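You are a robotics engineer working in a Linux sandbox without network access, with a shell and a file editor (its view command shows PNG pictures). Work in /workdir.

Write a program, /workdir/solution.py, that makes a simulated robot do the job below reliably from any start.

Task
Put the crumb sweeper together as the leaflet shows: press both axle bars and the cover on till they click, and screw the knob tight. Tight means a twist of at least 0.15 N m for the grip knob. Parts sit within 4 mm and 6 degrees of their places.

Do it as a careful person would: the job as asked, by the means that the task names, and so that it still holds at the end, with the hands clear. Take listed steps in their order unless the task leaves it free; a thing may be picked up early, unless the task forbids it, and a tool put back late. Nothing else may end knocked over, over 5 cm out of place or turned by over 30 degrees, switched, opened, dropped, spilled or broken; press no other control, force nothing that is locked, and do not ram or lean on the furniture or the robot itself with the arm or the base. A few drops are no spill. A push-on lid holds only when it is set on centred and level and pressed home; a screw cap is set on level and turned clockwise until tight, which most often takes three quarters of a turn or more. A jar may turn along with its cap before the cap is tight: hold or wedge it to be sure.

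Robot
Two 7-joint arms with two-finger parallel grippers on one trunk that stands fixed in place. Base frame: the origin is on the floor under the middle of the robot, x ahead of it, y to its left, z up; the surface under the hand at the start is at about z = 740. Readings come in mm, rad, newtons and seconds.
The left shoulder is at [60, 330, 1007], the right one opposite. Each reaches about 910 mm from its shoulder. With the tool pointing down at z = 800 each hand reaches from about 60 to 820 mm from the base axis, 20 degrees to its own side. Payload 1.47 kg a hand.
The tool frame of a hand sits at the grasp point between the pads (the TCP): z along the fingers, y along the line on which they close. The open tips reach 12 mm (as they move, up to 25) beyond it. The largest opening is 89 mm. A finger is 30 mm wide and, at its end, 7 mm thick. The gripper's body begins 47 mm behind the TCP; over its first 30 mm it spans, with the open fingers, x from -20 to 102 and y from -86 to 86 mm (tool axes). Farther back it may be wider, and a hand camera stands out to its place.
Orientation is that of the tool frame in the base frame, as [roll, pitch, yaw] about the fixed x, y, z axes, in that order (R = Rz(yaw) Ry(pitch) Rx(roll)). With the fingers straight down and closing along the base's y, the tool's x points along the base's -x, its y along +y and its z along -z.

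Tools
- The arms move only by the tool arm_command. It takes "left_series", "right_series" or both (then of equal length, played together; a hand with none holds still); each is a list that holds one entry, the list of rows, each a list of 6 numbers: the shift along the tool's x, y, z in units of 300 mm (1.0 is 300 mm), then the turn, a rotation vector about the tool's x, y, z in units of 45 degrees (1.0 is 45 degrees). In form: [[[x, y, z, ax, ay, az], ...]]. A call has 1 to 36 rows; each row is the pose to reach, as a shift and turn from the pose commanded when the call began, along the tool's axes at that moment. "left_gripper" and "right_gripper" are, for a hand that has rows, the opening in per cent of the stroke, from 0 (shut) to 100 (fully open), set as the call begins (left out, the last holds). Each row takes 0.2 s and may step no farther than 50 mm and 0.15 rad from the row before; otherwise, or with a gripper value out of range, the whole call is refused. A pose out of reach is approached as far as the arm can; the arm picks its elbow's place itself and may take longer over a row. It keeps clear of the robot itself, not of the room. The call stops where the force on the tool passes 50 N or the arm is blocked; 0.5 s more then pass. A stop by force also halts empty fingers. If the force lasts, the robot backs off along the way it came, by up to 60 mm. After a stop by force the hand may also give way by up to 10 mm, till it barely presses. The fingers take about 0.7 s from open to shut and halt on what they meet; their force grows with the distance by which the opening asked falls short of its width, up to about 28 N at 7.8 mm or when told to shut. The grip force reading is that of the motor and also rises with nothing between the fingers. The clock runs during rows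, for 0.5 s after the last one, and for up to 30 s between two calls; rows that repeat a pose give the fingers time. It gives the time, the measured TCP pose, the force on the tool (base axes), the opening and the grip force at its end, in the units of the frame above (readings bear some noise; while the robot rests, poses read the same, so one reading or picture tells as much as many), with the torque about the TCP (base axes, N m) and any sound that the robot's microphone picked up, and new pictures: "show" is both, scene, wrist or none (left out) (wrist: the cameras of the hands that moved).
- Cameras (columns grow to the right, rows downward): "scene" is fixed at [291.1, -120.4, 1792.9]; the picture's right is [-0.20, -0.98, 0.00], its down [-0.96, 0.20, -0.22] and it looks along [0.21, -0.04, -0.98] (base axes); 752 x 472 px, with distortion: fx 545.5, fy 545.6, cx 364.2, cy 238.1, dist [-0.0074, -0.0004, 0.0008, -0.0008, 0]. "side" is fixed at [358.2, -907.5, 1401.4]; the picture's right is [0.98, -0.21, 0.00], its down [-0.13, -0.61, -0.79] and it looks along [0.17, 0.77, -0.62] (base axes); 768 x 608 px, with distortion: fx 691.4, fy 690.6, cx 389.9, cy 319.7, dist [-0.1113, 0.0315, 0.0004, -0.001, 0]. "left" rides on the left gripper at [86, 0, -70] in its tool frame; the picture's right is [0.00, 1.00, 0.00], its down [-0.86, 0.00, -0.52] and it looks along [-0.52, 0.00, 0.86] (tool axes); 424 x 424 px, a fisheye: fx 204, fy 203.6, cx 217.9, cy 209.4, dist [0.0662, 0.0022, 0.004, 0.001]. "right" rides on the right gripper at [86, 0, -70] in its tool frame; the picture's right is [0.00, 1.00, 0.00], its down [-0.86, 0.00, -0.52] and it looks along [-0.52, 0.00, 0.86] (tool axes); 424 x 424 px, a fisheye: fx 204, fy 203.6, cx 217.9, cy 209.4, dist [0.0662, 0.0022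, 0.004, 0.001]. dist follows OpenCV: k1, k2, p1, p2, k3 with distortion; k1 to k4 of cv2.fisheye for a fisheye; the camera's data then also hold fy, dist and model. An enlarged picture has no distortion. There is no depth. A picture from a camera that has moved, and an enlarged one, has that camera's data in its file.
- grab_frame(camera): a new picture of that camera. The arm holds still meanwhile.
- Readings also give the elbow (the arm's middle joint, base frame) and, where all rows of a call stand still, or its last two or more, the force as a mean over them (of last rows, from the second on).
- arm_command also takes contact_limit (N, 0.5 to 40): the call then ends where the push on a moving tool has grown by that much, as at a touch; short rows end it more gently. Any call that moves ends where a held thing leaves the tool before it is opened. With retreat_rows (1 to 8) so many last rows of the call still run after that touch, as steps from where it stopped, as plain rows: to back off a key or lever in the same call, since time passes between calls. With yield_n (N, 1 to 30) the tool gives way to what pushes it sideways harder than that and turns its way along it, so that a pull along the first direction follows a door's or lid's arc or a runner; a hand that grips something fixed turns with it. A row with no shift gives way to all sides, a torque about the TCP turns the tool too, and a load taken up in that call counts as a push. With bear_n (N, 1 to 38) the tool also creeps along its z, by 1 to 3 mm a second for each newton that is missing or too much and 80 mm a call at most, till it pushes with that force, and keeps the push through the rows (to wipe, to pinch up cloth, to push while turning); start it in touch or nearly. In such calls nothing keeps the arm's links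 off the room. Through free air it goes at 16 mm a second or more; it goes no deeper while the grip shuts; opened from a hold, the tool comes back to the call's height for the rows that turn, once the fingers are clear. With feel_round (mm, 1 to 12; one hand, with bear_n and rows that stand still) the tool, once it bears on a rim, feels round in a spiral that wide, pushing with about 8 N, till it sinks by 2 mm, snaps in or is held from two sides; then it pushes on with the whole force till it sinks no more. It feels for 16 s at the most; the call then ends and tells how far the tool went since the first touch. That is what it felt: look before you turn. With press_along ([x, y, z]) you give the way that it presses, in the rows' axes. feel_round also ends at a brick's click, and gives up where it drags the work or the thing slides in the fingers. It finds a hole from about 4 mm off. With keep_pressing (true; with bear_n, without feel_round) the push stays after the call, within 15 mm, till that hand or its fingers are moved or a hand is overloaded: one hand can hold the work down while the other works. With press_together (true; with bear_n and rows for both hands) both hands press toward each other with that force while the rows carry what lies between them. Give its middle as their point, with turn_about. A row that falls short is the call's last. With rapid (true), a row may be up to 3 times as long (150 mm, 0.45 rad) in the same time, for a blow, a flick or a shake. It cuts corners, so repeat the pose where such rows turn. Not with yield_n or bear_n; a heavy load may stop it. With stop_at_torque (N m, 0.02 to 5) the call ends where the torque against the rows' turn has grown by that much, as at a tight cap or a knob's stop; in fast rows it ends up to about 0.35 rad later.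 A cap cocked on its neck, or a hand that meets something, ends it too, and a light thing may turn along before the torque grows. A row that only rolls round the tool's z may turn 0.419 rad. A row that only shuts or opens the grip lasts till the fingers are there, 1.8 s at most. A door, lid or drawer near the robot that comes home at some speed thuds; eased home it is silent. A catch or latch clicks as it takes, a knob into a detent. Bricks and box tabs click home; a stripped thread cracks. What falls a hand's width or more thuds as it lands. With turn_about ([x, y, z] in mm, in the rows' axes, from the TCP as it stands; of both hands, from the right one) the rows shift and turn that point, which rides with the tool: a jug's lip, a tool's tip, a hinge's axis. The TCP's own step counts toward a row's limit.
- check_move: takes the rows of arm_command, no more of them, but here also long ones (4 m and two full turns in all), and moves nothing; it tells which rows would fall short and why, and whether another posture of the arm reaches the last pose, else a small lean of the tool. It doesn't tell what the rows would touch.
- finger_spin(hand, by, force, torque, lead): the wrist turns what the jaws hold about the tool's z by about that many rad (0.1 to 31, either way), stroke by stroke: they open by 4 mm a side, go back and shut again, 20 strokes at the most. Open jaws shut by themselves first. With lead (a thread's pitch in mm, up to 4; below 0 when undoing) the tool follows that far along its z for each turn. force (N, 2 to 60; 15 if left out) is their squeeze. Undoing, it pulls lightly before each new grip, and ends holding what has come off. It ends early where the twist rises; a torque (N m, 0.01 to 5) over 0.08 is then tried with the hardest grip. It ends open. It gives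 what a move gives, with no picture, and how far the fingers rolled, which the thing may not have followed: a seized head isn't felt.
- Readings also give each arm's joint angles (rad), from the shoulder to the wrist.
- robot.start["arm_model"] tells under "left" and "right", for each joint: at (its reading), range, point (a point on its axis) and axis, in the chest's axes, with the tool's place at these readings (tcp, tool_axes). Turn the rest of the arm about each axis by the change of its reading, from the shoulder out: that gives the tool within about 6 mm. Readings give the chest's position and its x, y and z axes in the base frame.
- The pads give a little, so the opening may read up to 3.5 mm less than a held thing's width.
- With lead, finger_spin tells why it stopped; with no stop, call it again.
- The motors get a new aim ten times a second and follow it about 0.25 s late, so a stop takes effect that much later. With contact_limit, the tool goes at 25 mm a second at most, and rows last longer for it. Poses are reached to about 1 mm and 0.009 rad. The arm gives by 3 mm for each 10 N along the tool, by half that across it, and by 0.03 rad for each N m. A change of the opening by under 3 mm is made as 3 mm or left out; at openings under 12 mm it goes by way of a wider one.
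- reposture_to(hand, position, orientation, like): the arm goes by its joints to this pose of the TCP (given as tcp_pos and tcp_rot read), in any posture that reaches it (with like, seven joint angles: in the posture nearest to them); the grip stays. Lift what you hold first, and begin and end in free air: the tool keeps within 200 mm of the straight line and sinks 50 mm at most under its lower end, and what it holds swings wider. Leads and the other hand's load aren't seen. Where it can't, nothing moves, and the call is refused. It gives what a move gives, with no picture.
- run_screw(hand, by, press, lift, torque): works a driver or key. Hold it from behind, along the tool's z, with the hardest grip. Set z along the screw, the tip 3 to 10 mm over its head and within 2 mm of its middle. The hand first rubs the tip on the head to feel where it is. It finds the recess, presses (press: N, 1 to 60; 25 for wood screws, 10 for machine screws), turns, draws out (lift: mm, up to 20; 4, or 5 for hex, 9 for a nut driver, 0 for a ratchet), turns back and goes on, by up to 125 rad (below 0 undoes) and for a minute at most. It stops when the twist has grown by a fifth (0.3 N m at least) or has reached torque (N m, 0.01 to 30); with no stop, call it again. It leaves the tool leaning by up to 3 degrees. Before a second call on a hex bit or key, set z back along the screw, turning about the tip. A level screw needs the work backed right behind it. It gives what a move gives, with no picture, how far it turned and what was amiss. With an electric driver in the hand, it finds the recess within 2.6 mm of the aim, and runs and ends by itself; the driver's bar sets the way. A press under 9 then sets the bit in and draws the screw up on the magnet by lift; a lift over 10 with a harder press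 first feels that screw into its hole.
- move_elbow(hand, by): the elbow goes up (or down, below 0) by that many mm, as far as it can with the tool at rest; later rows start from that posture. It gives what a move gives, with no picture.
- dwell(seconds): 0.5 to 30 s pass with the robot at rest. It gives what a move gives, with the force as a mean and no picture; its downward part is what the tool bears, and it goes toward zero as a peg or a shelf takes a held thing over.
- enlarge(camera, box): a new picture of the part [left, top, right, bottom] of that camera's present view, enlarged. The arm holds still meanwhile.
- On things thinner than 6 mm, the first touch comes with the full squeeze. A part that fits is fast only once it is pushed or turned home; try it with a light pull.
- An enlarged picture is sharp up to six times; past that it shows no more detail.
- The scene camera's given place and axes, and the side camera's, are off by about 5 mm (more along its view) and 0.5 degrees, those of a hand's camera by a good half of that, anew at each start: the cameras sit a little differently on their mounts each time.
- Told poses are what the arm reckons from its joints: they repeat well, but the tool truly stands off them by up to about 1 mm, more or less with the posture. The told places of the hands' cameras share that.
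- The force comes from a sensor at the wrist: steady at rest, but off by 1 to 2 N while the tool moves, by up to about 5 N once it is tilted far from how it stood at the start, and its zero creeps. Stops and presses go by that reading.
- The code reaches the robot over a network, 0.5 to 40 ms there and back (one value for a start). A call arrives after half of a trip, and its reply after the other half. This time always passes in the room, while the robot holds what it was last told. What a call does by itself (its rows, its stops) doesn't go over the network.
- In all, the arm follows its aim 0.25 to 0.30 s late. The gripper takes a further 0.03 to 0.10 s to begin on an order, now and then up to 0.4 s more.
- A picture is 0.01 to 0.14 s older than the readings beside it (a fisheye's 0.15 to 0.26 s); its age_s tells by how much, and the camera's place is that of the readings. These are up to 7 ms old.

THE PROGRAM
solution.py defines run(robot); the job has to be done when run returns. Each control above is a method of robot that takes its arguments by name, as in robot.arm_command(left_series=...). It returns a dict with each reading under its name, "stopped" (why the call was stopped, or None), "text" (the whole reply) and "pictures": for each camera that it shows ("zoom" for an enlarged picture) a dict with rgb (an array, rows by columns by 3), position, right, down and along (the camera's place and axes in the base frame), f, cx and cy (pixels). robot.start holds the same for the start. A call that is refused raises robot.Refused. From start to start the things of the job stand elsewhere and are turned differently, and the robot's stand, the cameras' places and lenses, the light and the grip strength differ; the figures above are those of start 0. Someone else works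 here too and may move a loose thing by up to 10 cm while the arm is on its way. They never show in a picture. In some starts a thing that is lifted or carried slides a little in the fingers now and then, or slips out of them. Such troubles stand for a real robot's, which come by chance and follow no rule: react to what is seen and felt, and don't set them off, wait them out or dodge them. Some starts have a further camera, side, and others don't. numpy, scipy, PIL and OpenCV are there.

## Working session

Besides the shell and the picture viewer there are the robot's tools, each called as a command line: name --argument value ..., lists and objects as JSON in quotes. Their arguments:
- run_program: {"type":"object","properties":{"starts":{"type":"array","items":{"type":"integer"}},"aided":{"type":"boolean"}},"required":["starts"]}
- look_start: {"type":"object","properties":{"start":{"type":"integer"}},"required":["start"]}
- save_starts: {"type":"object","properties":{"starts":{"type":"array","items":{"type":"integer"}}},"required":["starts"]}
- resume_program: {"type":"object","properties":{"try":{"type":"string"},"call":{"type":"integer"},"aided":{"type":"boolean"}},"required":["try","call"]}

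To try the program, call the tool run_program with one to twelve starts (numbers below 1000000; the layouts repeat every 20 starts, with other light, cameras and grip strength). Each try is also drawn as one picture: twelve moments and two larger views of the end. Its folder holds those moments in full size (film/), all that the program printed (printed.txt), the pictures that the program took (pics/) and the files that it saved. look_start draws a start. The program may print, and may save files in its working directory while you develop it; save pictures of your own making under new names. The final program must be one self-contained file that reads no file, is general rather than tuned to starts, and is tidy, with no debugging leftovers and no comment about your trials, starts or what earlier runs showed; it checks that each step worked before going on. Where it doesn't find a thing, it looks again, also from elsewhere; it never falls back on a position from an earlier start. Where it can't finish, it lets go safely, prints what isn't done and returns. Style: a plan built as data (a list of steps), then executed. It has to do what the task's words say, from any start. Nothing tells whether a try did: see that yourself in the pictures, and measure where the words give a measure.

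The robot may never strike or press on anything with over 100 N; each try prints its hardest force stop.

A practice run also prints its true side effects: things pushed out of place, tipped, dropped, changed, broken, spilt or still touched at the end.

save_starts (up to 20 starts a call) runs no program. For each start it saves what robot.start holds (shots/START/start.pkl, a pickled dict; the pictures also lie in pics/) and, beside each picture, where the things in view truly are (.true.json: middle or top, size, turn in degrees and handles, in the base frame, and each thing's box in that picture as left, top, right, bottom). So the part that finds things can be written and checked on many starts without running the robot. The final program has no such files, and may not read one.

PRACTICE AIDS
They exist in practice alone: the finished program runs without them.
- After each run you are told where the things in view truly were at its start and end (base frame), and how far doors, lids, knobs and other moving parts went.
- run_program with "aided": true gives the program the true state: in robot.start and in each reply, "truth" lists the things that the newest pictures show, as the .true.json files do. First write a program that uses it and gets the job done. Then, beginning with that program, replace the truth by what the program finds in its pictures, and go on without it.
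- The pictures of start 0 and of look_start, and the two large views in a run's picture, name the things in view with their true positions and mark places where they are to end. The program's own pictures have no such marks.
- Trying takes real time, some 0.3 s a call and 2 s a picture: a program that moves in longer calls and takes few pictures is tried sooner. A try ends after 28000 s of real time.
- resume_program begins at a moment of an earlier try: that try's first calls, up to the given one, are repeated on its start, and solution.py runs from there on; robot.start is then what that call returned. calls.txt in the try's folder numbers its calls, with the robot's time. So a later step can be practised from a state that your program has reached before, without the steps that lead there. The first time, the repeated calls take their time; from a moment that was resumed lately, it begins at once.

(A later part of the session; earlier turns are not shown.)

```bash
cd /workdir; cat src/a_head.py src/b_solid.py src/c_parts.py
```

```text
"""Assembles the crumb sweeper as its leaflet shows.

Every part is known by a small solid model. Parts are found by colour in a plan view of the table
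and then measured by fitting the model's edges to a hand camera's picture. A held part and the
place it goes to are measured in the same picture, and each part is set down by touch.
Lengths are in mm, forces in N, angles in rad.
"""
import functools
import itertools
import math
from collections import namedtuple

import cv2
import numpy as np
from scipy.spatial.transform import Rotation

TABLE_Z = 740.0
EX, EY, EZ = np.eye(3)
SIDES = (1, -1)
QUARTER = math.pi / 2


# ---------------------------------------------------------------- poses (4 x 4 matrices)

def pose(position=(0, 0, 0), turn=(0, 0, 0)):
    T = np.eye(4)
    T[:3, :3] = Rotation.from_rotvec(np.array(turn, float)).as_matrix()
    T[:3, 3] = position
    return T


def flat(x, y, z, yaw=0.0):
    return pose((x, y, z), (0, 0, yaw))


FINGERS_DOWN = pose(turn=(math.pi, 0, 0))


def inverse(T):
    return np.linalg.inv(T)


def carry(T, points):
    return points @ T[:3, :3].T + T[:3, 3]


def raised(T, height):
    return pose((0, 0, height)) @ T


def levelled(T):
    return flat(*T[:3, 3], yaw_of(T))


def turn_of(T):
    return Rotation.from_matrix(T[:3, :3]).as_rotvec()


def yaw_of(T):
    return math.atan2(T[1, 0], T[0, 0])


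def wrap(angle, period=2 * math.pi):
    return (angle + period / 2) % period - period / 2


def norm(v):
    return float(np.linalg.norm(v))


def unit(v):
    return v / np.maximum(np.linalg.norm(v, axis=-1, keepdims=True), 1e-9)


# ---------------------------------------------------------------- solid models

# Rough colour of each surface; only the sense of the contrast between two of them is used.
PAINT = {"table": (115, 115, 100), "grey": (72, 80, 90), "black": (28, 29, 32),
         "white": (175, 185, 188), "steel": (140, 148, 155), "yellow": (140, 120, 25),
         "green": (45, 110, 70), "blue": (35, 72, 125), "navy": (18, 40, 75),
         "red": (145, 40, 42), "bristle": (50, 47, 36), "unknown": (0, 0, 0)}
PAINTS = list(PAINT)
COLOUR_AXES = np.array([[1 / 3, 1 / 3, 1 / 3], [1, -1, 0], [-0.5, -0.5, 1]], np.float32)
TINTS = np.array(list(PAINT.values()), np.float32) @ COLOUR_AXES.T
TABLE, UNKNOWN = PAINTS.index("table"), PAINTS.index("unknown")


class Solid:
    """A convex body spanned between rings of equally many corners."""

    def __init__(self, paint, rings):
        rings = np.array(rings, float)
        m, n = rings.shape[:2]
        self.rings = rings
        self.paint = PAINTS.index(paint)
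        self.corners = rings.reshape(-1, 3)
        a, b = rings[:-1], np.roll(rings[1:], -1, 1)
        sides = np.cross(b - a, rings[1:] - np.roll(rings[:-1], -1, 1)).reshape(-1, 3)
        caps = [np.cross(r - r[0], np.roll(r, -1, 0) - r[0]).sum(0) for r in rings[[0, -1]]]
        self.normals = unit(np.vstack([sides, caps]))
        on_face = np.vstack([a.reshape(-1, 3), rings[0, 0], rings[-1, 0]])
        outward = np.sign((self.normals * (on_face - self.corners.mean(0))).sum(1))
        self.normals *= outward[:, None]
        self.offsets = (self.normals * on_face).sum(1)
        edges = []
        for i in range(m):
            for j in range(n):
                below = (i - 1) * n + j if i else (m - 1) * n
                above = i * n + j if i < m - 1 else (m - 1) * n + 1
                edges.append((i * n + j, i * n + (j + 1) % n, below, above))
                if i < m - 1:
                    edges.append((i * n + j, (i + 1) * n + j, i * n + j, i * n + (j - 1) % n))
        self.edges = np.array(edges)
        faces = self.normals[self.edges[:, 2:]]
        self.sharp = (faces[:, 0] * faces[:, 1]).sum(1) < 0.8
        self.centre = (self.corners.min(0) + self.corners.max(0)) / 2
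        self.radius = np.linalg.norm(self.corners - self.centre, axis=1).max()

    def moved(self, T):
        return Solid(PAINTS[self.paint], carry(T, self.rings))


def box(paint, xs, ys, zs):
    outline = [(xs[0], ys[0]), (xs[1], ys[0]), (xs[1], ys[1]), (xs[0], ys[1])]
    return Solid(paint, [[(x, y, z) for x, y in outline] for z in zs])


def turned(paint, profile, axis=2, at=(0, 0, 0), sides=28):
    """A body of revolution; the profile lists (place along the axis, radius)."""
    angles = np.arange(sides) * 2 * math.pi / sides
    rings = [np.c_[r * np.cos(angles), r * np.sin(angles), np.full(sides, h)] for h, r in profile]
    return Solid(paint, np.roll(rings, axis - 2, 2) + at)


def rounded(paint, levels):
    """A block with round upright corners; levels list (z, half length, half width, radius)."""
    rings = []
    for z, x, y, r in levels:
        rings.append([(sx * (x - r) + r * math.cos(a), sy * (y - r) + r * math.sin(a), z)
                      for k, (sx, sy) in enumerate([(1, 1), (-1, 1), (-1, -1), (1, -1)])
                      for a in (k + np.arange(4) / 3) * math.pi / 2])
    return Solid(paint, rings)


def first_hits(bodies, eye, rays):
    """Distance, paint and surface normal of what each ray meets; bodies are (solids, pose)."""
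    reach = np.full(len(rays), np.inf)
    paint = np.full(len(rays), TABLE)
    normal = np.tile(EZ, (len(rays), 1))
    for solids, T in bodies:
        start, along = carry(inverse(T), eye), rays @ T[:3, :3]
        for solid in solids:
            to_centre = solid.centre - start
            near = np.flatnonzero(to_centre @ to_centre - (along @ to_centre) ** 2 < solid.radius ** 2)
            if not near.size:
                continue
            slope = along[near] @ solid.normals.T
            slope[slope == 0] = 1e-12
            crossing = (solid.offsets - solid.normals @ start) / slope
            entries = np.where(slope < 0, crossing, -np.inf)
            face, entry = entries.argmax(1), entries.max(1)
            leave = np.where(slope > 0, crossing, np.inf).min(1)
            hit = (entry < leave) & (entry > 0) & (entry < reach[near])
            reach[near[hit]] = entry[hit]
            paint[near[hit]] = solid.paint
            normal[near[hit]] = solid.normals[face[hit]] @ T[:3, :3].T
    return reach, paint, normal


def edge_samples(solids, eye, spacing):
    """Points and directions along the creases and outlines that face the eye (model axes)."""
    points, tangents = [], []
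    for solid in solids:
        facing = (solid.normals @ eye > solid.offsets)[solid.edges[:, 2:]]
        shown = (facing[:, 0] != facing[:, 1]) | (facing[:, 0] & solid.sharp)
        a, b = solid.corners[solid.edges[shown, 0]], solid.corners[solid.edges[shown, 1]]
        lengths = np.linalg.norm(b - a, axis=1)
        counts = np.diff(np.round(np.r_[0, np.cumsum(lengths)] / spacing)).astype(int)
        which = np.repeat(np.arange(len(a)), counts)
        share = (np.arange(len(which)) - (np.cumsum(counts) - counts)[which] + 0.5) / counts[which]
        points.append(a[which] + share[:, None] * (b - a)[which])
        tangents.append(unit(b - a)[which])
    return np.vstack(points), np.vstack(tangents)



# ---------------------------------------------------------------- the parts (x is the long axis)

def slab(paint, outline, ys):
    return Solid(paint, [[(x, y, z) for x, z in outline] for y in ys])


def chassis_solids():
    notches = [(-77, 2.85, 6.6), (-19, 2.85, 9.8), (0, 4.35, 11), (19, 2.85, 9.8), (77, 2.85, 6.6)]
    stops = [-96] + [x + k * half for x, half, _ in notches for k in (-1, 1)] + [96]
    solids = []
    for s in SIDES:
        rail = (s * 36, s * 46)
        for a, b in zip(stops[::2], stops[1::2]):
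            solids.append(slab("grey", [(a, 0), (b, 0), (b, 18), (b - 2, 20), (a + 2, 20), (a, 18)], rail))
        solids += [box("grey", (x - half, x + half), rail, (0, floor)) for x, half, floor in notches]
        solids += [turned("grey", [(20, 2), (26.2, 2), (27, 1.4)], at=(t * 49, s * 41, 0), sides=10) for t in SIDES]
        solids += [box("grey", (s * a, s * b), (-36, 36), (0, top))
                   for a, b, top in [(32, 34, 8), (34, 62, 3), (62, 64, 8), (92, 96, 8.3)]]
    return solids


def spindle_solids(body, radius, end, end_from, end_radius, bevel):
    solids = [turned(body, [(-end_from, radius), (end_from, radius)], 0)]
    for s in SIDES:
        rim = [(end_from, -bevel), (end_from + bevel, 0), (34.9 - bevel, 0), (34.9, -bevel)]
        solids.append(turned(end, [(s * x, end_radius + r) for x, r in rim], 0))
        solids.append(turned("steel", [(s * 34.9, 2.5), (s * 44.4, 2.5), (s * 45, 1.9)], 0, sides=12))
    return solids


def finger_solids(opening, paint="black"):
    """The two fingers in the tool's axes; what lies farther back only hides things."""
    def blade(half, end, r):
        arc = [(half - r + r * math.cos(a), end - r + r * math.sin(a)) for a in np.arange(4) * math.pi / 6]
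        return [(half, end - 40)] + arc + [(-x, z) for x, z in arc[::-1]] + [(-half, end - 40)]

    tip, y = tip_reach(opening), opening / 2
    solids = []
    for s in SIDES:
        solids += [slab(paint, blade(14.6, tip - 1.5, 3.2), (s * y, s * (y + 2))),
                   slab(paint, blade(15.6, tip, 4.1), (s * (y + 2), s * (y + 6.9))),
                   box(paint, (-7.7, 7.7), (s * (y + 6.9), s * (y + 13.85)), (tip - 45, tip - 11.8)),
                   box("unknown", (-22, 22), (s * (y - 1), s * (y + 45)), (-70, tip - 38))]
    return solids + [box("unknown", (-30, 35), (-90, 90), (-200, -47))]


def tip_reach(opening):
    """How far the finger tips stand beyond the TCP."""
    return float(np.interp(opening, [0, 16, 30, 40, 50, 70, 80, 89], [25, 25.2, 24.9, 24, 22.7, 18.7, 15.6, 12.3]))


class Kind:
    """A kind of part. It is gripped across `width` with the finger tips at the pose `tips`;
    `rest` is its origin's height over the table, `period` the turn after which it looks the same.
    A part that has rolled over about its long axis is a kind of its own."""

    def __init__(self, name, solids, width, tips, rest=0.0, period=math.pi):
        self.name, self.solids, self.width, self.tips = name, solids, width, tips
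        self.rest, self.period, self.roll = rest, period, 0.0
        corners = np.vstack([solid.corners for solid in solids])
        self.low, self.high = corners.min(0), corners.max(0)
        self.middle = (self.low + self.high) / 2

    def rolled(self, angle):
        """The same part lying on the table after a roll that takes its top toward -y."""
        turn = pose(turn=(angle, 0, 0))
        askew = Kind(self.name, [solid.moved(turn) for solid in self.solids], 0, None)
        half, shift = askew.high - askew.middle, pose(-askew.middle)
        kind = Kind(self.name, [solid.moved(shift) for solid in askew.solids], 2 * half[1], flat(0, 0, -2),
                    half[2], 2 * math.pi)
        kind.roll = angle
        return kind

    def turns(self):
        return [flat(0, 0, 0, yaw) for yaw in np.arange(0, 6.2, self.period or QUARTER / 2)]

    def grip(self):
        """The part's pose in the tool's axes when it is held as meant."""
        return inverse(self.tips @ FINGERS_DOWN @ flat(0, 0, -tip_reach(self.width)))

    def gap(self, T, points):
        """Distance of these points from the part's outline on the table."""
        local = np.abs(carry(inverse(levelled(T)), points)[..., :2])
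        return np.linalg.norm(np.maximum(local - self.high[:2], 0), axis=-1)

    def outline(self, T):
        steps = np.linspace(-1, 1, 7)
        return carry(T, np.array([(x, y, 0) for x in steps for y in steps]) * self.high)


CHASSIS = Kind("chassis", chassis_solids(), 10, flat(0, 41, 4))
AXLE = Kind("wheel axle", spindle_solids("white", 5, "black", 27, 9, 1), 10, flat(0, 0, -4.5), rest=9)
ROLLER = Kind("brush roller", spindle_solids("bristle", 11.5, "yellow", 31.7, 11.9, 0.65), 23.5, flat(0, 0, -4.5),
              rest=12)
COMB = Kind("comb", [box("green", (-34.9, 34.9), (-4, 4), (0, 22.8)), box("green", (-31, 31), (-4.6, 4.6), (1.5, 14.5))]
            + [box("green", (s * 34.9, s * 44.7), (-4, 4), (5.3, 13.4)) for s in SIDES], 8, flat(0, 0, 15))
PAN = Kind("crumb pan", [rounded("blue", [(0, 33.2, 12.1, 2.5), (1.2, 34.3, 13.25, 3.7), (23.5, 35, 13.5, 3.7),
                                          (24, 34.6, 13, 3.2)]),
                         rounded("navy", [(23, 33.2, 11.75, 2), (24.05, 33.2, 11.75, 2)])], 27, flat(0, 0, 16.5))
BAR = Kind("axle bar", [box("white", (-93, 93), (-5, 5), (0, 10))]
           + [turned("black", [(9, 2.6), (10.05, 2.6)], at=(s * 49, 0, 0), sides=12) for s in SIDES],
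           10, flat(-21, 0, 4))
COVER = Kind("cover", [box("red", (-99.4, 99.4), (-49.35, 49.35), (0, 17.4)),
                       turned("red", [(17.4, 16.1), (31.5, 16.1), (32.5, 15.1)]),
                       turned("steel", [(32.5, 4), (43.2, 4), (44, 3.2)], sides=14)], 33, flat(0, 0, 20, QUARTER))
KNOB = Kind("grip knob", [turned("black", [(0, 14.1), (10, 14.1)]),
                          turned("black", [(10, 13), (18.6, 20.3), (23, 21.9), (31.2, 21.9), (32.7, 19.4), (35, 10)])],
            43.5, flat(0, 0, 17), period=0)
ROLLED_OVER = {COMB: [COMB.rolled(QUARTER)], PAN: [PAN.rolled(QUARTER), PAN.rolled(math.pi)],
               BAR: [BAR.rolled(QUARTER)], KNOB: [KNOB.rolled(1.25), KNOB.rolled(math.pi)]}
```

```bash
cd /workdir; cat src/d_view.py src/e_find.py
```

```text
# ---------------------------------------------------------------- pictures and model fitting

Edges = namedtuple("Edges", "points across contrast")
Fit = namedtuple("Fit", "pose support count points targets across weights")


class View:
    """One picture with its camera, which stands where it is told to unless `camera` is given."""

    def __init__(self, picture, camera=None, hides=()):
        self.rgb = np.asarray(picture["rgb"])
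        if camera is None:
            axes = np.array([picture["right"], picture["down"], picture["along"]], float).T
            camera = pose(picture["position"], Rotation.from_matrix(axes).as_rotvec())
        self.pose = camera
        self.focal = np.array([picture["f"], picture.get("fy", picture["f"])], float)
        self.middle = np.array([picture["cx"], picture["cy"]], float)
        self.model, self.dist = picture.get("model"), picture.get("dist")
        self.hides = list(hides)
        self.size = np.array(self.rgb.shape[1::-1])
        self.tints = cv2.GaussianBlur(self.rgb.astype(np.float32), (0, 0), 0.6) @ COLOUR_AXES.T

    @property
    def eye(self):
        return self.pose[:3, 3]

    def project(self, points, camera=None):
        x, y, z = np.moveaxis(carry(inverse(self.pose if camera is None else camera), points), -1, 0)
        if self.model == "fisheye":
            r = np.hypot(x, y) + 1e-9
            angle = np.arctan2(r, z)
            gain = angle * np.polyval([*self.dist[::-1], 1], angle ** 2) / r
            x, y = x * gain, y * gain
        else:
            x, y = x / np.maximum(z, 1), y / np.maximum(z, 1)
            if self.model == "radial":
                k1, k2, p1, p2, k3 = self.dist
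                r2 = np.minimum(x * x + y * y, 1.5)
                gain = np.polyval([k3, k2, k1, 1], r2)
                x, y = (x * gain + 2 * p1 * x * y + p2 * (r2 + 2 * x * x),
                        y * gain + 2 * p2 * x * y + p1 * (r2 + 2 * y * y))
        return np.stack([x, y], -1) * self.focal + self.middle

    def shows(self, pixels, margin=4):
        inside = ((pixels > margin) & (pixels < self.size - 1 - margin)).all(-1)
        if self.model == "fisheye":
            inside &= np.linalg.norm(pixels - self.middle, axis=-1) < 1.1 * self.focal[0]
        return inside

    def sample(self, pixels, image=None):
        """The picture's values at an (n, m, 2) array of pixel places."""
        image = self.tints if image is None else image
        return cv2.remap(image, pixels.astype(np.float32), None, cv2.INTER_LINEAR,
                         borderMode=cv2.BORDER_REPLICATE)

    def mm_per_pixel(self, point):
        step = self.project(np.array([point, point + self.pose[:3, 0]]))
        return 1 / norm(step[1] - step[0])

    def edges(self, solids, T, others=()):
        """The model's edges that this picture should show, with the contrast expected of each."""
        scale = self.mm_per_pixel(T[:3, 3])
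        local, tangents = edge_samples(solids, carry(inverse(T), self.eye), max(1.0, 2.5 * scale))
        points, tangents = carry(T, local), tangents @ T[:3, :3].T
        pixels = self.project(points)
        rays = unit(points - self.eye)
        aside = unit(np.cross(tangents, rays))
        bodies = [(solids, T), *others, *self.hides]
        distance = np.linalg.norm(points - self.eye, axis=1)
        keep = self.shows(pixels) & (first_hits(bodies, self.eye, rays)[0] > distance - 0.3)
        keep &= np.linalg.norm(np.cross(tangents, rays), axis=1) > 0.25
        hues, tints = [], []
        for gap in (2.2, 0.7, -0.7, -2.2):
            _, paint, normal = first_hits(bodies, self.eye, unit(points + gap * scale * aside - self.eye))
            keep &= paint != UNKNOWN
            hues.append(TINTS[paint, 1:])
            tints.append(TINTS[paint] * (0.6 + 0.4 * np.clip(normal[:, 2:], 0, 1)))
        contrast = tints[1] - tints[2]
        before, own, after = np.linalg.norm(np.diff(tints, axis=0), axis=2)
        keep &= (own > 20) & (np.maximum(before, after) < np.maximum(25, 0.55 * own))
        contrast[np.linalg.norm(hues[1] - hues[2], axis=1) > 35, 0] *= 0.25
        along = unit(self.project(points + 0.2 * tangents) - pixels)
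        across = along[:, ::-1] * (1, -1)
        across *= np.sign((across * (self.project(points + 0.2 * aside) - pixels)).sum(1))[:, None]
        return Edges(local[keep], across[keep], unit(contrast[keep]))

    def edge_strength(self, edges, T, steps, adapt):
        """Contrast in the expected sense at each edge point, so many pixels across the edge;
        with `adapt`, the colours found beside the edge correct that sense."""
        pixels = self.project(carry(T, edges.points))
        places = pixels[:, None] + np.r_[steps[0] - 0.5, steps, steps[-1] + 0.5][:, None] * edges.across[:, None]
        along = edges.across[:, None, ::-1] * (1, -1)
        profile = sum(self.sample(places + k * along) for k in (-1, 0, 1)) / 3
        sense = edges.contrast
        if adapt:
            seen = unit((profile[:, -3] - profile[:, 2]) * (1, 0.4, 0.4))
            sense = np.where((unit(profile[:, -3] - profile[:, 2]) * sense).sum(1, keepdims=True) > 0.2, seen, sense)
        return pixels, ((profile[:, 2:] - profile[:, :-2]) * sense[:, None]).sum(2)


def search(view, solids, T, span, others=()):
    """The pose within `span` (shifts and turns in the model's axes) whose edges match best."""
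    edges = view.edges(solids, T, others)
    if len(edges.points) < 12:
        return T
    pick = np.linspace(0, len(edges.points) - 1, min(len(edges.points), 220)).astype(int)
    points, across, contrast = (a[pick] for a in edges)
    scale = view.mm_per_pixel(T[:3, 3])
    lever = np.sqrt([(points[:, [1, 2]] ** 2).sum(1).max(), (points[:, [0, 2]] ** 2).sum(1).max(),
                     (points[:, :2] ** 2).sum(1).max()])
    span = np.array(span, float)
    travel = span * np.r_[1, 1, 1, lever]
    step = max(1.2 * scale, 0.5)
    while np.prod(2 * np.ceil(travel / step) + 1) > 5000:
        step *= 1.15
    blur = max(0.6 * step / scale, 0.7)
    image = cv2.GaussianBlur(view.tints, (0, 0), blur)
    grid = np.stack(np.meshgrid(*[np.linspace(-s, s, 2 * int(n) + 1) for s, n in
                                  zip(span, np.ceil(travel / step))]), -1).reshape(-1, 6)
    turns = Rotation.from_rotvec(grid[:, 3:]).as_matrix()
    pixels = view.project(carry(T, points @ turns.transpose(0, 2, 1) + grid[:, None, :3]))
    rise = view.sample(pixels + blur * across, image) - view.sample(pixels - blur * across, image)
    best = grid[np.tanh((rise * contrast).sum(2) / 20).sum(1).argmax()]
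    T = T @ pose(best[:3], best[3:])
    if step > max(2 * scale, 0.8):
        return search(view, solids, T, np.minimum(span, 1.3 * step / np.r_[1, 1, 1, lever]), others)
    return T


def refine(view, solids, T, sigma, others=(), prior=None):
    """Least-squares fit of the model's edges; `sigma` tells how well the prior pose is known."""
    prior = T if prior is None else prior
    sigma = np.maximum(sigma, 1e-5)
    for radius in (3.5, 2.5, 2.0):
        edges = view.edges(solids, T, others)
        if len(edges.points) < 12:
            return Fit(T, 0.0, 0, None, None, None, None)
        steps = np.arange(-radius - 0.5, radius + 0.6, 0.5)
        pixels, strength = view.edge_strength(edges, T, steps, adapt=radius < 2.5)
        inner = strength[:, 1:-1]
        peaks = (inner >= strength[:, :-2]) & (inner > strength[:, 2:]) & (inner > 2.0)
        k = (peaks * inner * np.exp(-0.5 * (steps[1:-1] / radius) ** 2)).argmax(1)
        rows = np.arange(len(k))
        before, peak, after = (strength[rows, k + i] for i in range(3))
        shift = steps[k + 1] + 0.25 * (before - after) / np.minimum(before - 2 * peak + after, -1e-6)
        found = peaks[rows, k]
        targets = pixels + (found * shift)[:, None] * edges.across
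        trust = found * np.clip(peak / 8, 0, 1)

        def misses(U):
            return ((view.project(carry(U, edges.points)) - targets) * edges.across).sum(1)

        for _ in range(4):
            miss = misses(T)
            nudges = np.diag([1e-2] * 3 + [1e-4] * 3)
            slopes = np.stack([(misses(T @ pose(d[:3], d[3:])) - miss) / d.max() for d in nudges], 1)
            weights = trust / (1 + (miss / (0.3 * radius)) ** 2)
            off = inverse(prior) @ T
            normal = slopes.T * weights @ slopes + np.diag(sigma ** -2)
            step = -np.linalg.solve(normal, slopes.T @ (weights * miss) + np.r_[off[:3, 3], turn_of(off)] / sigma ** 2)
            T = T @ pose(step[:3], step[3:])
    support = float((found & (np.abs(misses(T)) < 1.0)).mean())
    return Fit(T, support, len(k), edges.points, targets, edges.across, weights)



# ---------------------------------------------------------------- finding things by colour

PLAN_STEP = 2.0
PLAN_POINTS = np.stack(np.meshgrid(np.arange(150, 960, PLAN_STEP), np.arange(-680, 520, PLAN_STEP),
                                   [TABLE_Z + 10]), -1)[:, :, 0]
WORK_AREA = (np.abs(PLAN_POINTS[..., :2] - (500, -40)) < (240, 420)).all(-1)
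# Bounds of log brightness, log(red / green) and log(blue / green), each against the table's.
SHADES = {"table": [((-0.6, -0.06, -0.08), (0.3, 0.06, 0.045))],
          "white": [((0.12, -0.1, 0.03), (2, 0.05, 0.2))],
          "dark": [((-4, -0.2, 0.06), (-0.1, 0.06, 0.28)), ((-4, -0.2, -0.12), (-0.5, 0.1, 0.28))],
          "yellow": [((-4, 0.0, -3), (1, 0.3, -0.15))],
          "green": [((-4, -3, -0.6), (1, -0.18, -0.05))],
          "blue": [((-4, -3, 0.25), (1, -0.15, 3))],
          "red": [((-4, 0.3, -0.2), (1, 3, 0.4))]}
SHADE_OF = np.array([{"grey": "dark", "black": "dark", "navy": "blue", "bristle": "yellow"}.get(p, p) for p in PAINTS])
LEVEL = np.array([5, 5, 0.1, 0.001, 0.001, 0.1])


class PlanView:
    """A picture spread out on the table and sorted into shades."""

    def __init__(self, view):
        self.view = view
        pixels = view.project(PLAN_POINTS)
        rays = unit(PLAN_POINTS - view.eye)
        seen = view.shows(pixels) & (rays[..., 2] < -0.5)
        seen[seen] = np.isinf(first_hits(view.hides, view.eye, rays[seen])[0])
        self.seen = seen
        blur = max(0.5, 0.4 * PLAN_STEP / view.mm_per_pixel(np.median(PLAN_POINTS[seen], 0)))
        rgb = view.sample(pixels, cv2.GaussianBlur(view.rgb.astype(np.float32), (0, 0), blur)) + 6
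        colour = np.log(np.dstack([rgb.mean(2), rgb[..., 0] / rgb[..., 1], rgb[..., 2] / rgb[..., 1]]))
        lit = seen & (colour[..., 0] > 3.7)
        bins = np.arange(-0.25, 0.15, 0.01)
        counts = np.histogram2d(*colour[lit & WORK_AREA, 1:].T, [bins, bins])[0]
        hue = bins[np.array(np.unravel_index(cv2.GaussianBlur(counts, (0, 0), 1.5).argmax(), counts.shape))] + 0.005
        bare = lit & (np.abs(colour[..., 1:] - hue).max(2) < 0.04)
        sums = cv2.blur(np.dstack([colour[..., 0] * bare, bare]), (75, 75))
        usual = np.median(colour[bare, 0]) if bare.any() else 4.6
        colour[..., 0] -= (sums[..., 0] + 0.02 * usual) / (sums[..., 1] + 0.02)
        colour[..., 1:] -= hue
        self.maps = {shade: (seen & np.any([cv2.inRange(colour, *b) for b in bounds], 0)).astype(np.float32)
                     for shade, bounds in SHADES.items()}

    def candidates(self, kind, allowed):
        """Poses at which the shades lie as they do on the part and on the table around it."""
        best, angle = np.zeros((2, *allowed.shape), np.float32)
        for yaw in np.arange(0, kind.period or 0.01, min(0.2, 8 / kind.high[0])):
            cover = [np.maximum(cv2.filter2D(self.maps[shade], -1, mask / mask.sum(), borderType=cv2.BORDER_CONSTANT), 0)
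                     for shade, mask in stencils(kind, yaw).items()]
            score = np.prod(cover, 0) ** (2 / len(cover)) * allowed
            angle[score > best] = yaw
            best = np.maximum(best, score)
        for _ in range(4):
            spot = np.unravel_index(best.argmax(), best.shape)
            if best[spot] < 0.25:
                return
            T = flat(*PLAN_POINTS[spot][:2], TABLE_Z + kind.rest, angle[spot])
            yield T, best[spot]
            best[kind.gap(T, PLAN_POINTS) < 12] = 0

    def find(self, kind, allowed):
        """Poses of such parts, the surest first."""
        found = []
        for T, score in self.candidates(kind, allowed):
            T = search(self.view, kind.solids, T, (14, 14, 0, 0, 0, 0.2 if kind.period else 0))
            fit = refine(self.view, kind.solids, T, LEVEL)
            if fit.support > 0.5 and score * fit.support > 0.25:
                found.append((score * fit.support, fit.pose))
        return [T for _, T in sorted(found, key=lambda f: -f[0])]

    def agreement(self, solids, T, others):
        """How well the shades bear out a body at T: the share of its least matching shade."""
        near = np.linalg.norm(PLAN_POINTS - T[:3, 3], axis=-1) < 160
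        eye, rays = self.view.eye, unit(PLAN_POINTS[near] - self.view.eye)
        reach, paint, _ = first_hits([(solids, T)], eye, rays)
        shown = (reach < first_hits([*others, *self.view.hides], eye, rays)[0]) & self.seen[near]
        areas = {shade: shown & (SHADE_OF[paint] == shade) for shade in SHADES}
        return min((self.maps[shade][near][area].mean() for shade, area in areas.items()
                    if area.sum() > 0.2 * shown.sum()), default=0.0)

    def patches(self, kind, bodies, margin):
        """Patches of the part's colour that lie `margin` clear of that colour on the known bodies;
        each as a pose along it."""
        shade, known = SHADE_OF[kind.solids[0].paint], np.zeros(self.seen.shape, np.uint8)
        eye = self.view.eye
        known[self.seen] = SHADE_OF[first_hits(bodies, eye, unit(PLAN_POINTS[self.seen] - eye))[1]] == shade
        odd = self.maps[shade].astype(np.uint8) * (cv2.distanceTransform(1 - known, cv2.DIST_L2, 3) * PLAN_STEP > margin)
        odd = cv2.morphologyEx(cv2.morphologyEx(odd, cv2.MORPH_CLOSE, np.ones((3, 3))), cv2.MORPH_OPEN, np.ones((3, 3)))
        count, labels, stats, _ = cv2.connectedComponentsWithStats(odd)
        usual = stencils(kind, 0.0)[shade].sum()
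        for label in sorted(range(1, count), key=lambda label: -stats[label, cv2.CC_STAT_AREA]):
            if 0.25 < stats[label, cv2.CC_STAT_AREA] / usual < 5:
                cells = PLAN_POINTS[labels == label]
                along = np.linalg.eigh(np.cov(cells[:, :2].T))[1][:, 1]
                yield flat(*cells.mean(0), math.atan2(along[1], along[0]))

    def leaflet(self):
        """Outline of the standing leaflet as it covers the plan, or None."""
        paper = cv2.morphologyEx(self.maps["white"].astype(np.uint8), cv2.MORPH_CLOSE, np.ones((3, 3)))
        paper[PLAN_POINTS[..., 0] < 560] = 0
        filled = np.zeros_like(paper)
        cv2.drawContours(filled, cv2.findContours(paper, cv2.RETR_EXTERNAL, cv2.CHAIN_APPROX_SIMPLE)[0], -1, 1, -1)
        filled = cv2.morphologyEx(filled, cv2.MORPH_OPEN, np.ones((13, 13)))
        blobs = [c for c in cv2.findContours(filled, cv2.RETR_EXTERNAL, cv2.CHAIN_APPROX_SIMPLE)[0]
                 if cv2.contourArea(c) * PLAN_STEP ** 2 > 12000]
        if not blobs:
            return None
        columns, rows = cv2.convexHull(max(blobs, key=cv2.contourArea))[:, 0].T
        return PLAN_POINTS[rows, columns, :2].astype(np.float32)


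@functools.lru_cache(maxsize=None)
def stencils(kind, yaw):
    """Where each shade shows when the part is seen from straight above, and a rim of table round it."""
    half = math.ceil((norm(kind.high[:2]) + 14) / PLAN_STEP)
    line = np.arange(-half, half + 1) * PLAN_STEP
    points = np.stack(np.meshgrid(line, line, [0]), -1).reshape(-1, 3)
    eye = 1e4 * EZ
    paint = first_hits([(kind.solids, flat(0, 0, 0, yaw))], eye, unit(points - eye))[1].reshape(len(line), -1)
    shade = SHADE_OF[paint]
    away = cv2.distanceTransform((paint == TABLE).astype(np.uint8), cv2.DIST_L2, 3) * PLAN_STEP
    masks = {name: shade == name for name in SHADES if (shade == name).sum() > 0.1 * (paint != TABLE).sum()}
    masks["table"] = (away > 5) & (away < 13)
    return {name: mask.astype(np.float32) for name, mask in masks.items()}
```

```bash
cd /workdir; cat src/f_hand.py src/g_bench.py
```

```text
# ---------------------------------------------------------------- one arm and its hand

STROKE = 89.0
GIVE = 0.55  # how far the commanded pose lies beyond the real one, per newton of push
SHOULDERS = {"left": np.array([60.0, 330.0, 1007.0]), "right": np.array([60.0, -330.0, 1007.0])}
CAMERA_MOUNT = pose((86, 0, -70), (0, -0.5437, 0)) @ pose(turn=(0, 0, QUARTER))


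def between(A, B, step=45.0, turn=0.14):
    """Evenly spaced poses on the straight way from A to B, B included."""
    shift, spin = B[:3, 3] - A[:3, 3], turn_of(inverse(A) @ B)
    n = max(1, math.ceil(norm(shift) / step), math.ceil(norm(spin) / turn))
    return [pose(shift * i / n) @ A @ pose(turn=spin * i / n) for i in range(1, n + 1)]


def bearing(side, T):
    offset = T[:3, 3] - 247 * T[:3, 2] - SHOULDERS[side]
    return math.atan2(offset[1], offset[0])


def wrist_turn(side, T):
    """The hand's turn from pointing its camera away from the shoulder; it cannot pass half a turn."""
    return wrap(yaw_of(T) - bearing(side, T))


def spare_reach(side, T):
    """How much farther the arm could stretch at this pose."""
    offset = T[:3, 3] - 247 * T[:3, 2] - SHOULDERS[side]
    along = offset @ T[:3, 2]
    return 649 - math.hypot(along, norm(offset - along * T[:3, 2]) - 76)


class Hand:
    def __init__(self, robot, side):
        self.robot, self.side = robot, side
        self.mount, self.mount_support = CAMERA_MOUNT, 0.0
        self.table_z = TABLE_Z
        self.held = None
        self.read(robot.start)
        self.aim = self.pose

    def read(self, reply):
        self.pose = np.eye(4)
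        self.pose[:3, :3] = Rotation.from_euler("xyz", reply[self.side + "_tcp_rot"]).as_matrix()
        self.pose[:3, 3] = reply[self.side + "_tcp_pos"]
        self.force = np.array(reply[self.side + "_contact_force"], float)
        self.torque = np.array(reply[self.side + "_torque"], float)
        self.opening = reply[self.side + "_opening"]
        self.joints = np.array(reply[self.side + "_joint angles"], float)
        self.elbow = np.array(reply[self.side + "_elbow"], float)
        self.heard = str(reply.get("heard"))
        return reply

    def play(self, poses, opening=None, **options):
        """Go through these poses; returns why the arm stopped early, or None."""
        for first in range(0, len(poses), 36):
            batch = poses[first:first + 36]
            steps = [inverse(self.aim) @ T for T in batch]
            rows = [[*map(float, T[:3, 3] / 300), *map(float, turn_of(T) / (math.pi / 4))] for T in steps]
            arguments = {self.side + "_series": [rows], **options}
            if opening is not None:
                arguments[self.side + "_gripper"] = float(np.clip(100 * opening / STROKE, 0, 100))
            stopped = self.read(self.robot.arm_command(**arguments))["stopped"]
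            off = inverse(batch[-1]) @ self.pose
            if stopped or norm(off[:3, 3]) > 2 or norm(turn_of(off)) > 0.03:
                self.aim = self.pose
            else:
                self.aim = batch[-1] @ pose(0.1 * off[:3, 3], 0.1 * turn_of(off))
            if stopped:
                return stopped
        return None

    def go(self, T, opening=None, step=45.0, rest=2, **options):
        return self.play(between(self.aim, T, step) + [T] * rest, opening, **options)

    def grip(self, opening):
        self.play([self.aim] * 2, opening)

    def settle(self, T):
        """Go to T as nearly as the arm can; it moves in whole millimetres."""
        self.go(T, step=10)
        miss = (T[:3, 3] - self.pose[:3, 3]) * (1, 1, 0)
        if np.abs(miss).max() > 0.7:
            self.go(pose(np.round(miss) * (np.abs(miss) > 0.7)) @ self.aim)

    def lower(self, depth, limit=4.0, step=2.5):
        """Go straight down until something is touched; tells whether it was."""
        start = self.aim
        stopped = self.go(raised(start, -depth), step=step, rest=1, contact_limit=limit)
        self.aim = raised(start, self.aim[2, 3] - start[2, 3])
        return bool(stopped)

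    def bear(self, force, rows=5):
        """Push along the fingers; returns the point near their tips at which the push is met."""
        start, before, twist = self.aim, self.force, self.torque
        self.play([start] * rows, bear_n=force)
        self.aim = raised(start, self.pose[2, 3] - start[2, 3] - GIVE * max(self.force[2], 0))
        push, tips = self.force - before, carry(self.pose, 28 * EZ)
        moment = 1000 * (self.torque - twist) - np.cross(tips - self.pose[:3, 3], push)
        return tips + np.cross(EZ, moment) / max(push[2], 1.0)

    def roll(self, angle, pace, **options):
        """Turn about the fingers' own axis; clockwise from above is positive."""
        start, turns = self.aim, np.linspace(0, angle, int(abs(angle) / pace) + 2)[1:]
        stopped = self.play([start @ flat(0, 0, 0, turn) for turn in turns], **options)
        if "bear_n" in options and not stopped:
            self.aim = raised(start @ flat(0, 0, 0, angle), self.pose[2, 3] - start[2, 3] - GIVE * self.force[2])
        return stopped

    def rise(self, height):
        """Go up by so much from where the hand really is, also out of a push."""
        goal = raised(self.aim, height + self.pose[2, 3] - self.aim[2, 3])
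        if "left the tool" in str(self.go(goal, step=15, rest=1)):
            self.go(goal, step=15, rest=1)

    def route(self, T, height, step):
        """Up to `height`, across with the wrist turning the way that it can, and down to T."""
        A, B = (raised(U, max(0, height - U[2, 3])) for U in (self.aim, T))
        actual = self.joints[6] * (1 if self.side == "left" else -1)
        spin = wrist_turn(self.side, B) + bearing(self.side, B) - bearing(self.side, A)
        spin -= actual + wrap(wrist_turn(self.side, A) - actual)
        level = pose(turn=(0, 0, -spin)) @ B
        level[:3, 3] = B[:3, 3]
        n = max(len(between(A, level, step)), math.ceil((abs(spin) + norm(turn_of(inverse(A) @ level))) / 0.14))
        across = []
        for i in range(1, n + 1):
            U = pose(turn=(0, 0, spin * i / n)) @ A @ pose(turn=turn_of(inverse(A) @ level) * i / n)
            U[:3, 3] = A[:3, 3] + (B[:3, 3] - A[:3, 3]) * i / n
            across.append(U)
        return between(self.aim, A, step) + across + between(B, T, step) + [T] * 2

    def travel(self, T, height, opening=None):
        return self.play(self.route(T, height, 22 if self.held else 45), opening)

    def look(self, calibrate=False):
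        """A picture of the hand's camera; the empty fingers in it can tell how the camera is mounted."""
        picture = self.robot.grab_frame(camera=self.side)["pictures"][self.side]
        if calibrate and self.mount_support < 0.9:
            view, fingers = View(picture, self.pose @ CAMERA_MOUNT), finger_solids(self.opening)
            rough = search(view, fingers, self.pose, (10, 8, 10, 0, 0, 0))
            fit = refine(view, fingers, rough, np.array([5, 5, 5, 0.003, 0.003, 0.003]), prior=self.pose)
            if fit.support > self.mount_support:
                self.mount, self.mount_support = inverse(fit.pose) @ view.pose, fit.support
        return View(picture, self.pose @ self.mount, [(finger_solids(self.opening, "unknown"), self.pose)])

    def bulk(self):
        """Rough bodies of the arm, for what it hides from other cameras."""
        wrist = carry(self.pose, -247 * EZ)
        bodies = [([box("unknown", (-50, 125), (-90, 90), (-300, 25))], self.pose)]
        for a, b in ((wrist, self.elbow), (self.elbow, SHOULDERS[self.side])):
            swing = Rotation.align_vectors([unit(b - a)], [EZ])[0].as_rotvec()
            bodies.append(([turned("unknown", [(-60, 85), (norm(b - a) + 60, 85)], sides=8)], pose(a, swing)))
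        return bodies


# ---------------------------------------------------------------- what is known of the table

class Setback(Exception):
    """This attempt at a step went wrong; the step can be begun again."""


class Undone(Setback):
    """What the step before had done no longer holds."""


Thing = namedtuple("Thing", "kind pose")
Held = namedtuple("Held", "kind grip width origin")

PARKED = {"left": flat(380, 520, 1000, 1.05) @ FINGERS_DOWN, "right": flat(380, -520, 1000, -1.05) @ FINGERS_DOWN}
LOOKOUTS = [("left", 430, 220), ("right", 430, -360), ("right", 430, -80), ("left", 570, 180), ("right", 570, -300)]
TRAVEL_HEIGHT = TABLE_Z + 125
HAND_CORNERS = np.array([(x, s * y, z) for s in SIDES for x, y, z in
                         [(16, 30, 25), (-16, 30, 25), (20, 73, -47), (-20, 73, -47), (112, 28, -50),
                          (120, 28, -95), (55, 60, -150), (-55, 60, -150)]], float)
LEAFLET_LEAN = 0.55


class Bench:
    """The two hands, the loose parts and the sweeper as far as it is built."""

    def __init__(self, robot, parts):
        self.robot = robot
        self.hands = [Hand(robot, side) for side in SHOULDERS]
        self.active = None
        self.parts = parts
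        self.loose, self.fitted = [], []
        self.chassis, self.sweeper = None, CHASSIS
        self.leaflet = None
        self.astray = None

    def use(self, hand):
        """Only one arm is over the table at a time."""
        if self.active not in (None, hand):
            self.active.travel(PARKED[self.active.side], 900)
        self.active = hand

    def build(self, fitted):
        self.fitted = fitted
        solids = [solid.moved(seat) for kind, seat in fitted for solid in kind.solids]
        self.sweeper = Kind("sweeper", CHASSIS.solids + solids, CHASSIS.width, CHASSIS.tips)

    def forget(self, thing):
        self.loose = [other for other in self.loose if other is not thing]

    def things(self):
        return self.loose + ([] if self.chassis is None else [Thing(self.sweeper, self.chassis)])

    def bodies_near(self, T, but=None):
        return [(thing.kind.solids, thing.pose) for thing in self.things()
                if thing is not but and thing.kind.gap(thing.pose, T[:3, 3]) < 150]

    def clearance(self, points, but=None):
        gaps = [thing.kind.gap(thing.pose, points).min() for thing in self.things() if thing is not but]
        return min(gaps, default=1e3)

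    def leaflet_gap(self, points):
        if self.leaflet is None:
            return 1e3
        return min(LEAFLET_LEAN * (z - TABLE_Z) - cv2.pointPolygonTest(self.leaflet, (x, y), True) for x, y, z in points)

    def strain(self, hand, T):
        """How awkward a pose is for this hand; infinite where it cannot be taken."""
        spare = min(spare_reach(hand.side, U) for U in (T, raised(T, 50)))
        turn, gap = abs(wrist_turn(hand.side, T)), self.leaflet_gap(carry(T, HAND_CORNERS))
        if spare < 5 or turn > 2.5 or gap < 8:
            return math.inf
        return max(0, 70 - spare) + 8 * turn ** 2 + 2 * max(0, 40 - gap)

    def free_spot(self, kind, cost):
        """A bare place with room for the fingers round the part; `cost` rates a pose there."""
        best, best_cost = None, math.inf
        for x, y, yaw in itertools.product(range(340, 601, 20), range(-300, 301, 20), np.arange(8) * QUARTER / 2):
            T = flat(x, y, TABLE_Z + kind.rest, yaw)
            outline = kind.outline(T)
            room = self.clearance(outline)
            crowding = 6 * max(0, 50 - room) + 0.1 * math.hypot(x - 450, y) + max(0, 290 - outline[:, 0].min())
            if room > 12 and crowding < best_cost and crowding + cost(T) < best_cost:
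                best, best_cost = T, crowding + cost(T)
        if best is None:
            raise Setback(f"there is no room to put the {kind.name} down")
        return best

    def open_table(self):
        """The places of the plan at which a part that is not yet known may lie."""
        allowed = np.ones(PLAN_POINTS.shape[:2], np.uint8)
        if self.leaflet is not None:
            cv2.fillConvexPoly(allowed, ((self.leaflet - PLAN_POINTS[0, 0, :2]) / PLAN_STEP).astype(np.int32), 0)
        for thing in self.things():
            allowed[thing.kind.gap(thing.pose, PLAN_POINTS) == 0] = 0
        return allowed

    def missing(self, kind):
        if kind is CHASSIS:
            return self.chassis is None
        known = self.loose + self.fitted + [hand.held for hand in self.hands if hand.held]
        return self.parts.count(kind) - sum(thing.kind.name == kind.name for thing in known)

    def spot(self, plan, kinds):
        """Take note of the missing parts of these kinds that a plan view shows."""
        for kind in kinds:
            if kind is CHASSIS and self.chassis is None:
                self.chassis = next(iter(plan.find(self.sweeper, self.open_table())), None)
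            elif self.missing(kind) > 0:
                self.loose += [Thing(kind, T) for T in plan.find(kind, self.open_table())[:self.missing(kind)]]

    def overviews(self):
        """Plan views of the table, one after another: from the fixed cameras, then from the hands'."""
        for hand in self.hands:
            if norm(hand.pose[:3, 3] - PARKED[hand.side][:3, 3]) > 10:
                hand.travel(PARKED[hand.side], 950)
        self.active = None
        arms = [body for hand in self.hands for body in hand.bulk()]
        for camera in ("scene", "side"):
            if camera in self.robot.start["pictures"]:
                plan = PlanView(View(self.robot.grab_frame(camera=camera)["pictures"][camera], hides=arms))
                if self.leaflet is None:
                    self.leaflet = plan.leaflet()
                yield plan
        for side, x, y in LOOKOUTS:
            hand = next(hand for hand in self.hands if hand.side == side)
            self.use(hand)
            hand.travel(flat(x, y, 960, math.copysign(QUARTER, SHOULDERS[side][1])) @ FINGERS_DOWN, 960, 40)
            yield PlanView(hand.look(calibrate=True))

    def survey(self, needed):
        """Find everything afresh, and look on from elsewhere while a needed part is missing."""
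        self.loose, self.chassis = [], None
        for plan in self.overviews():
            self.spot(plan, [CHASSIS, COVER, BAR, PAN, ROLLER, AXLE, COMB, KNOB])
            if not any(map(self.missing, needed)):
                return
```

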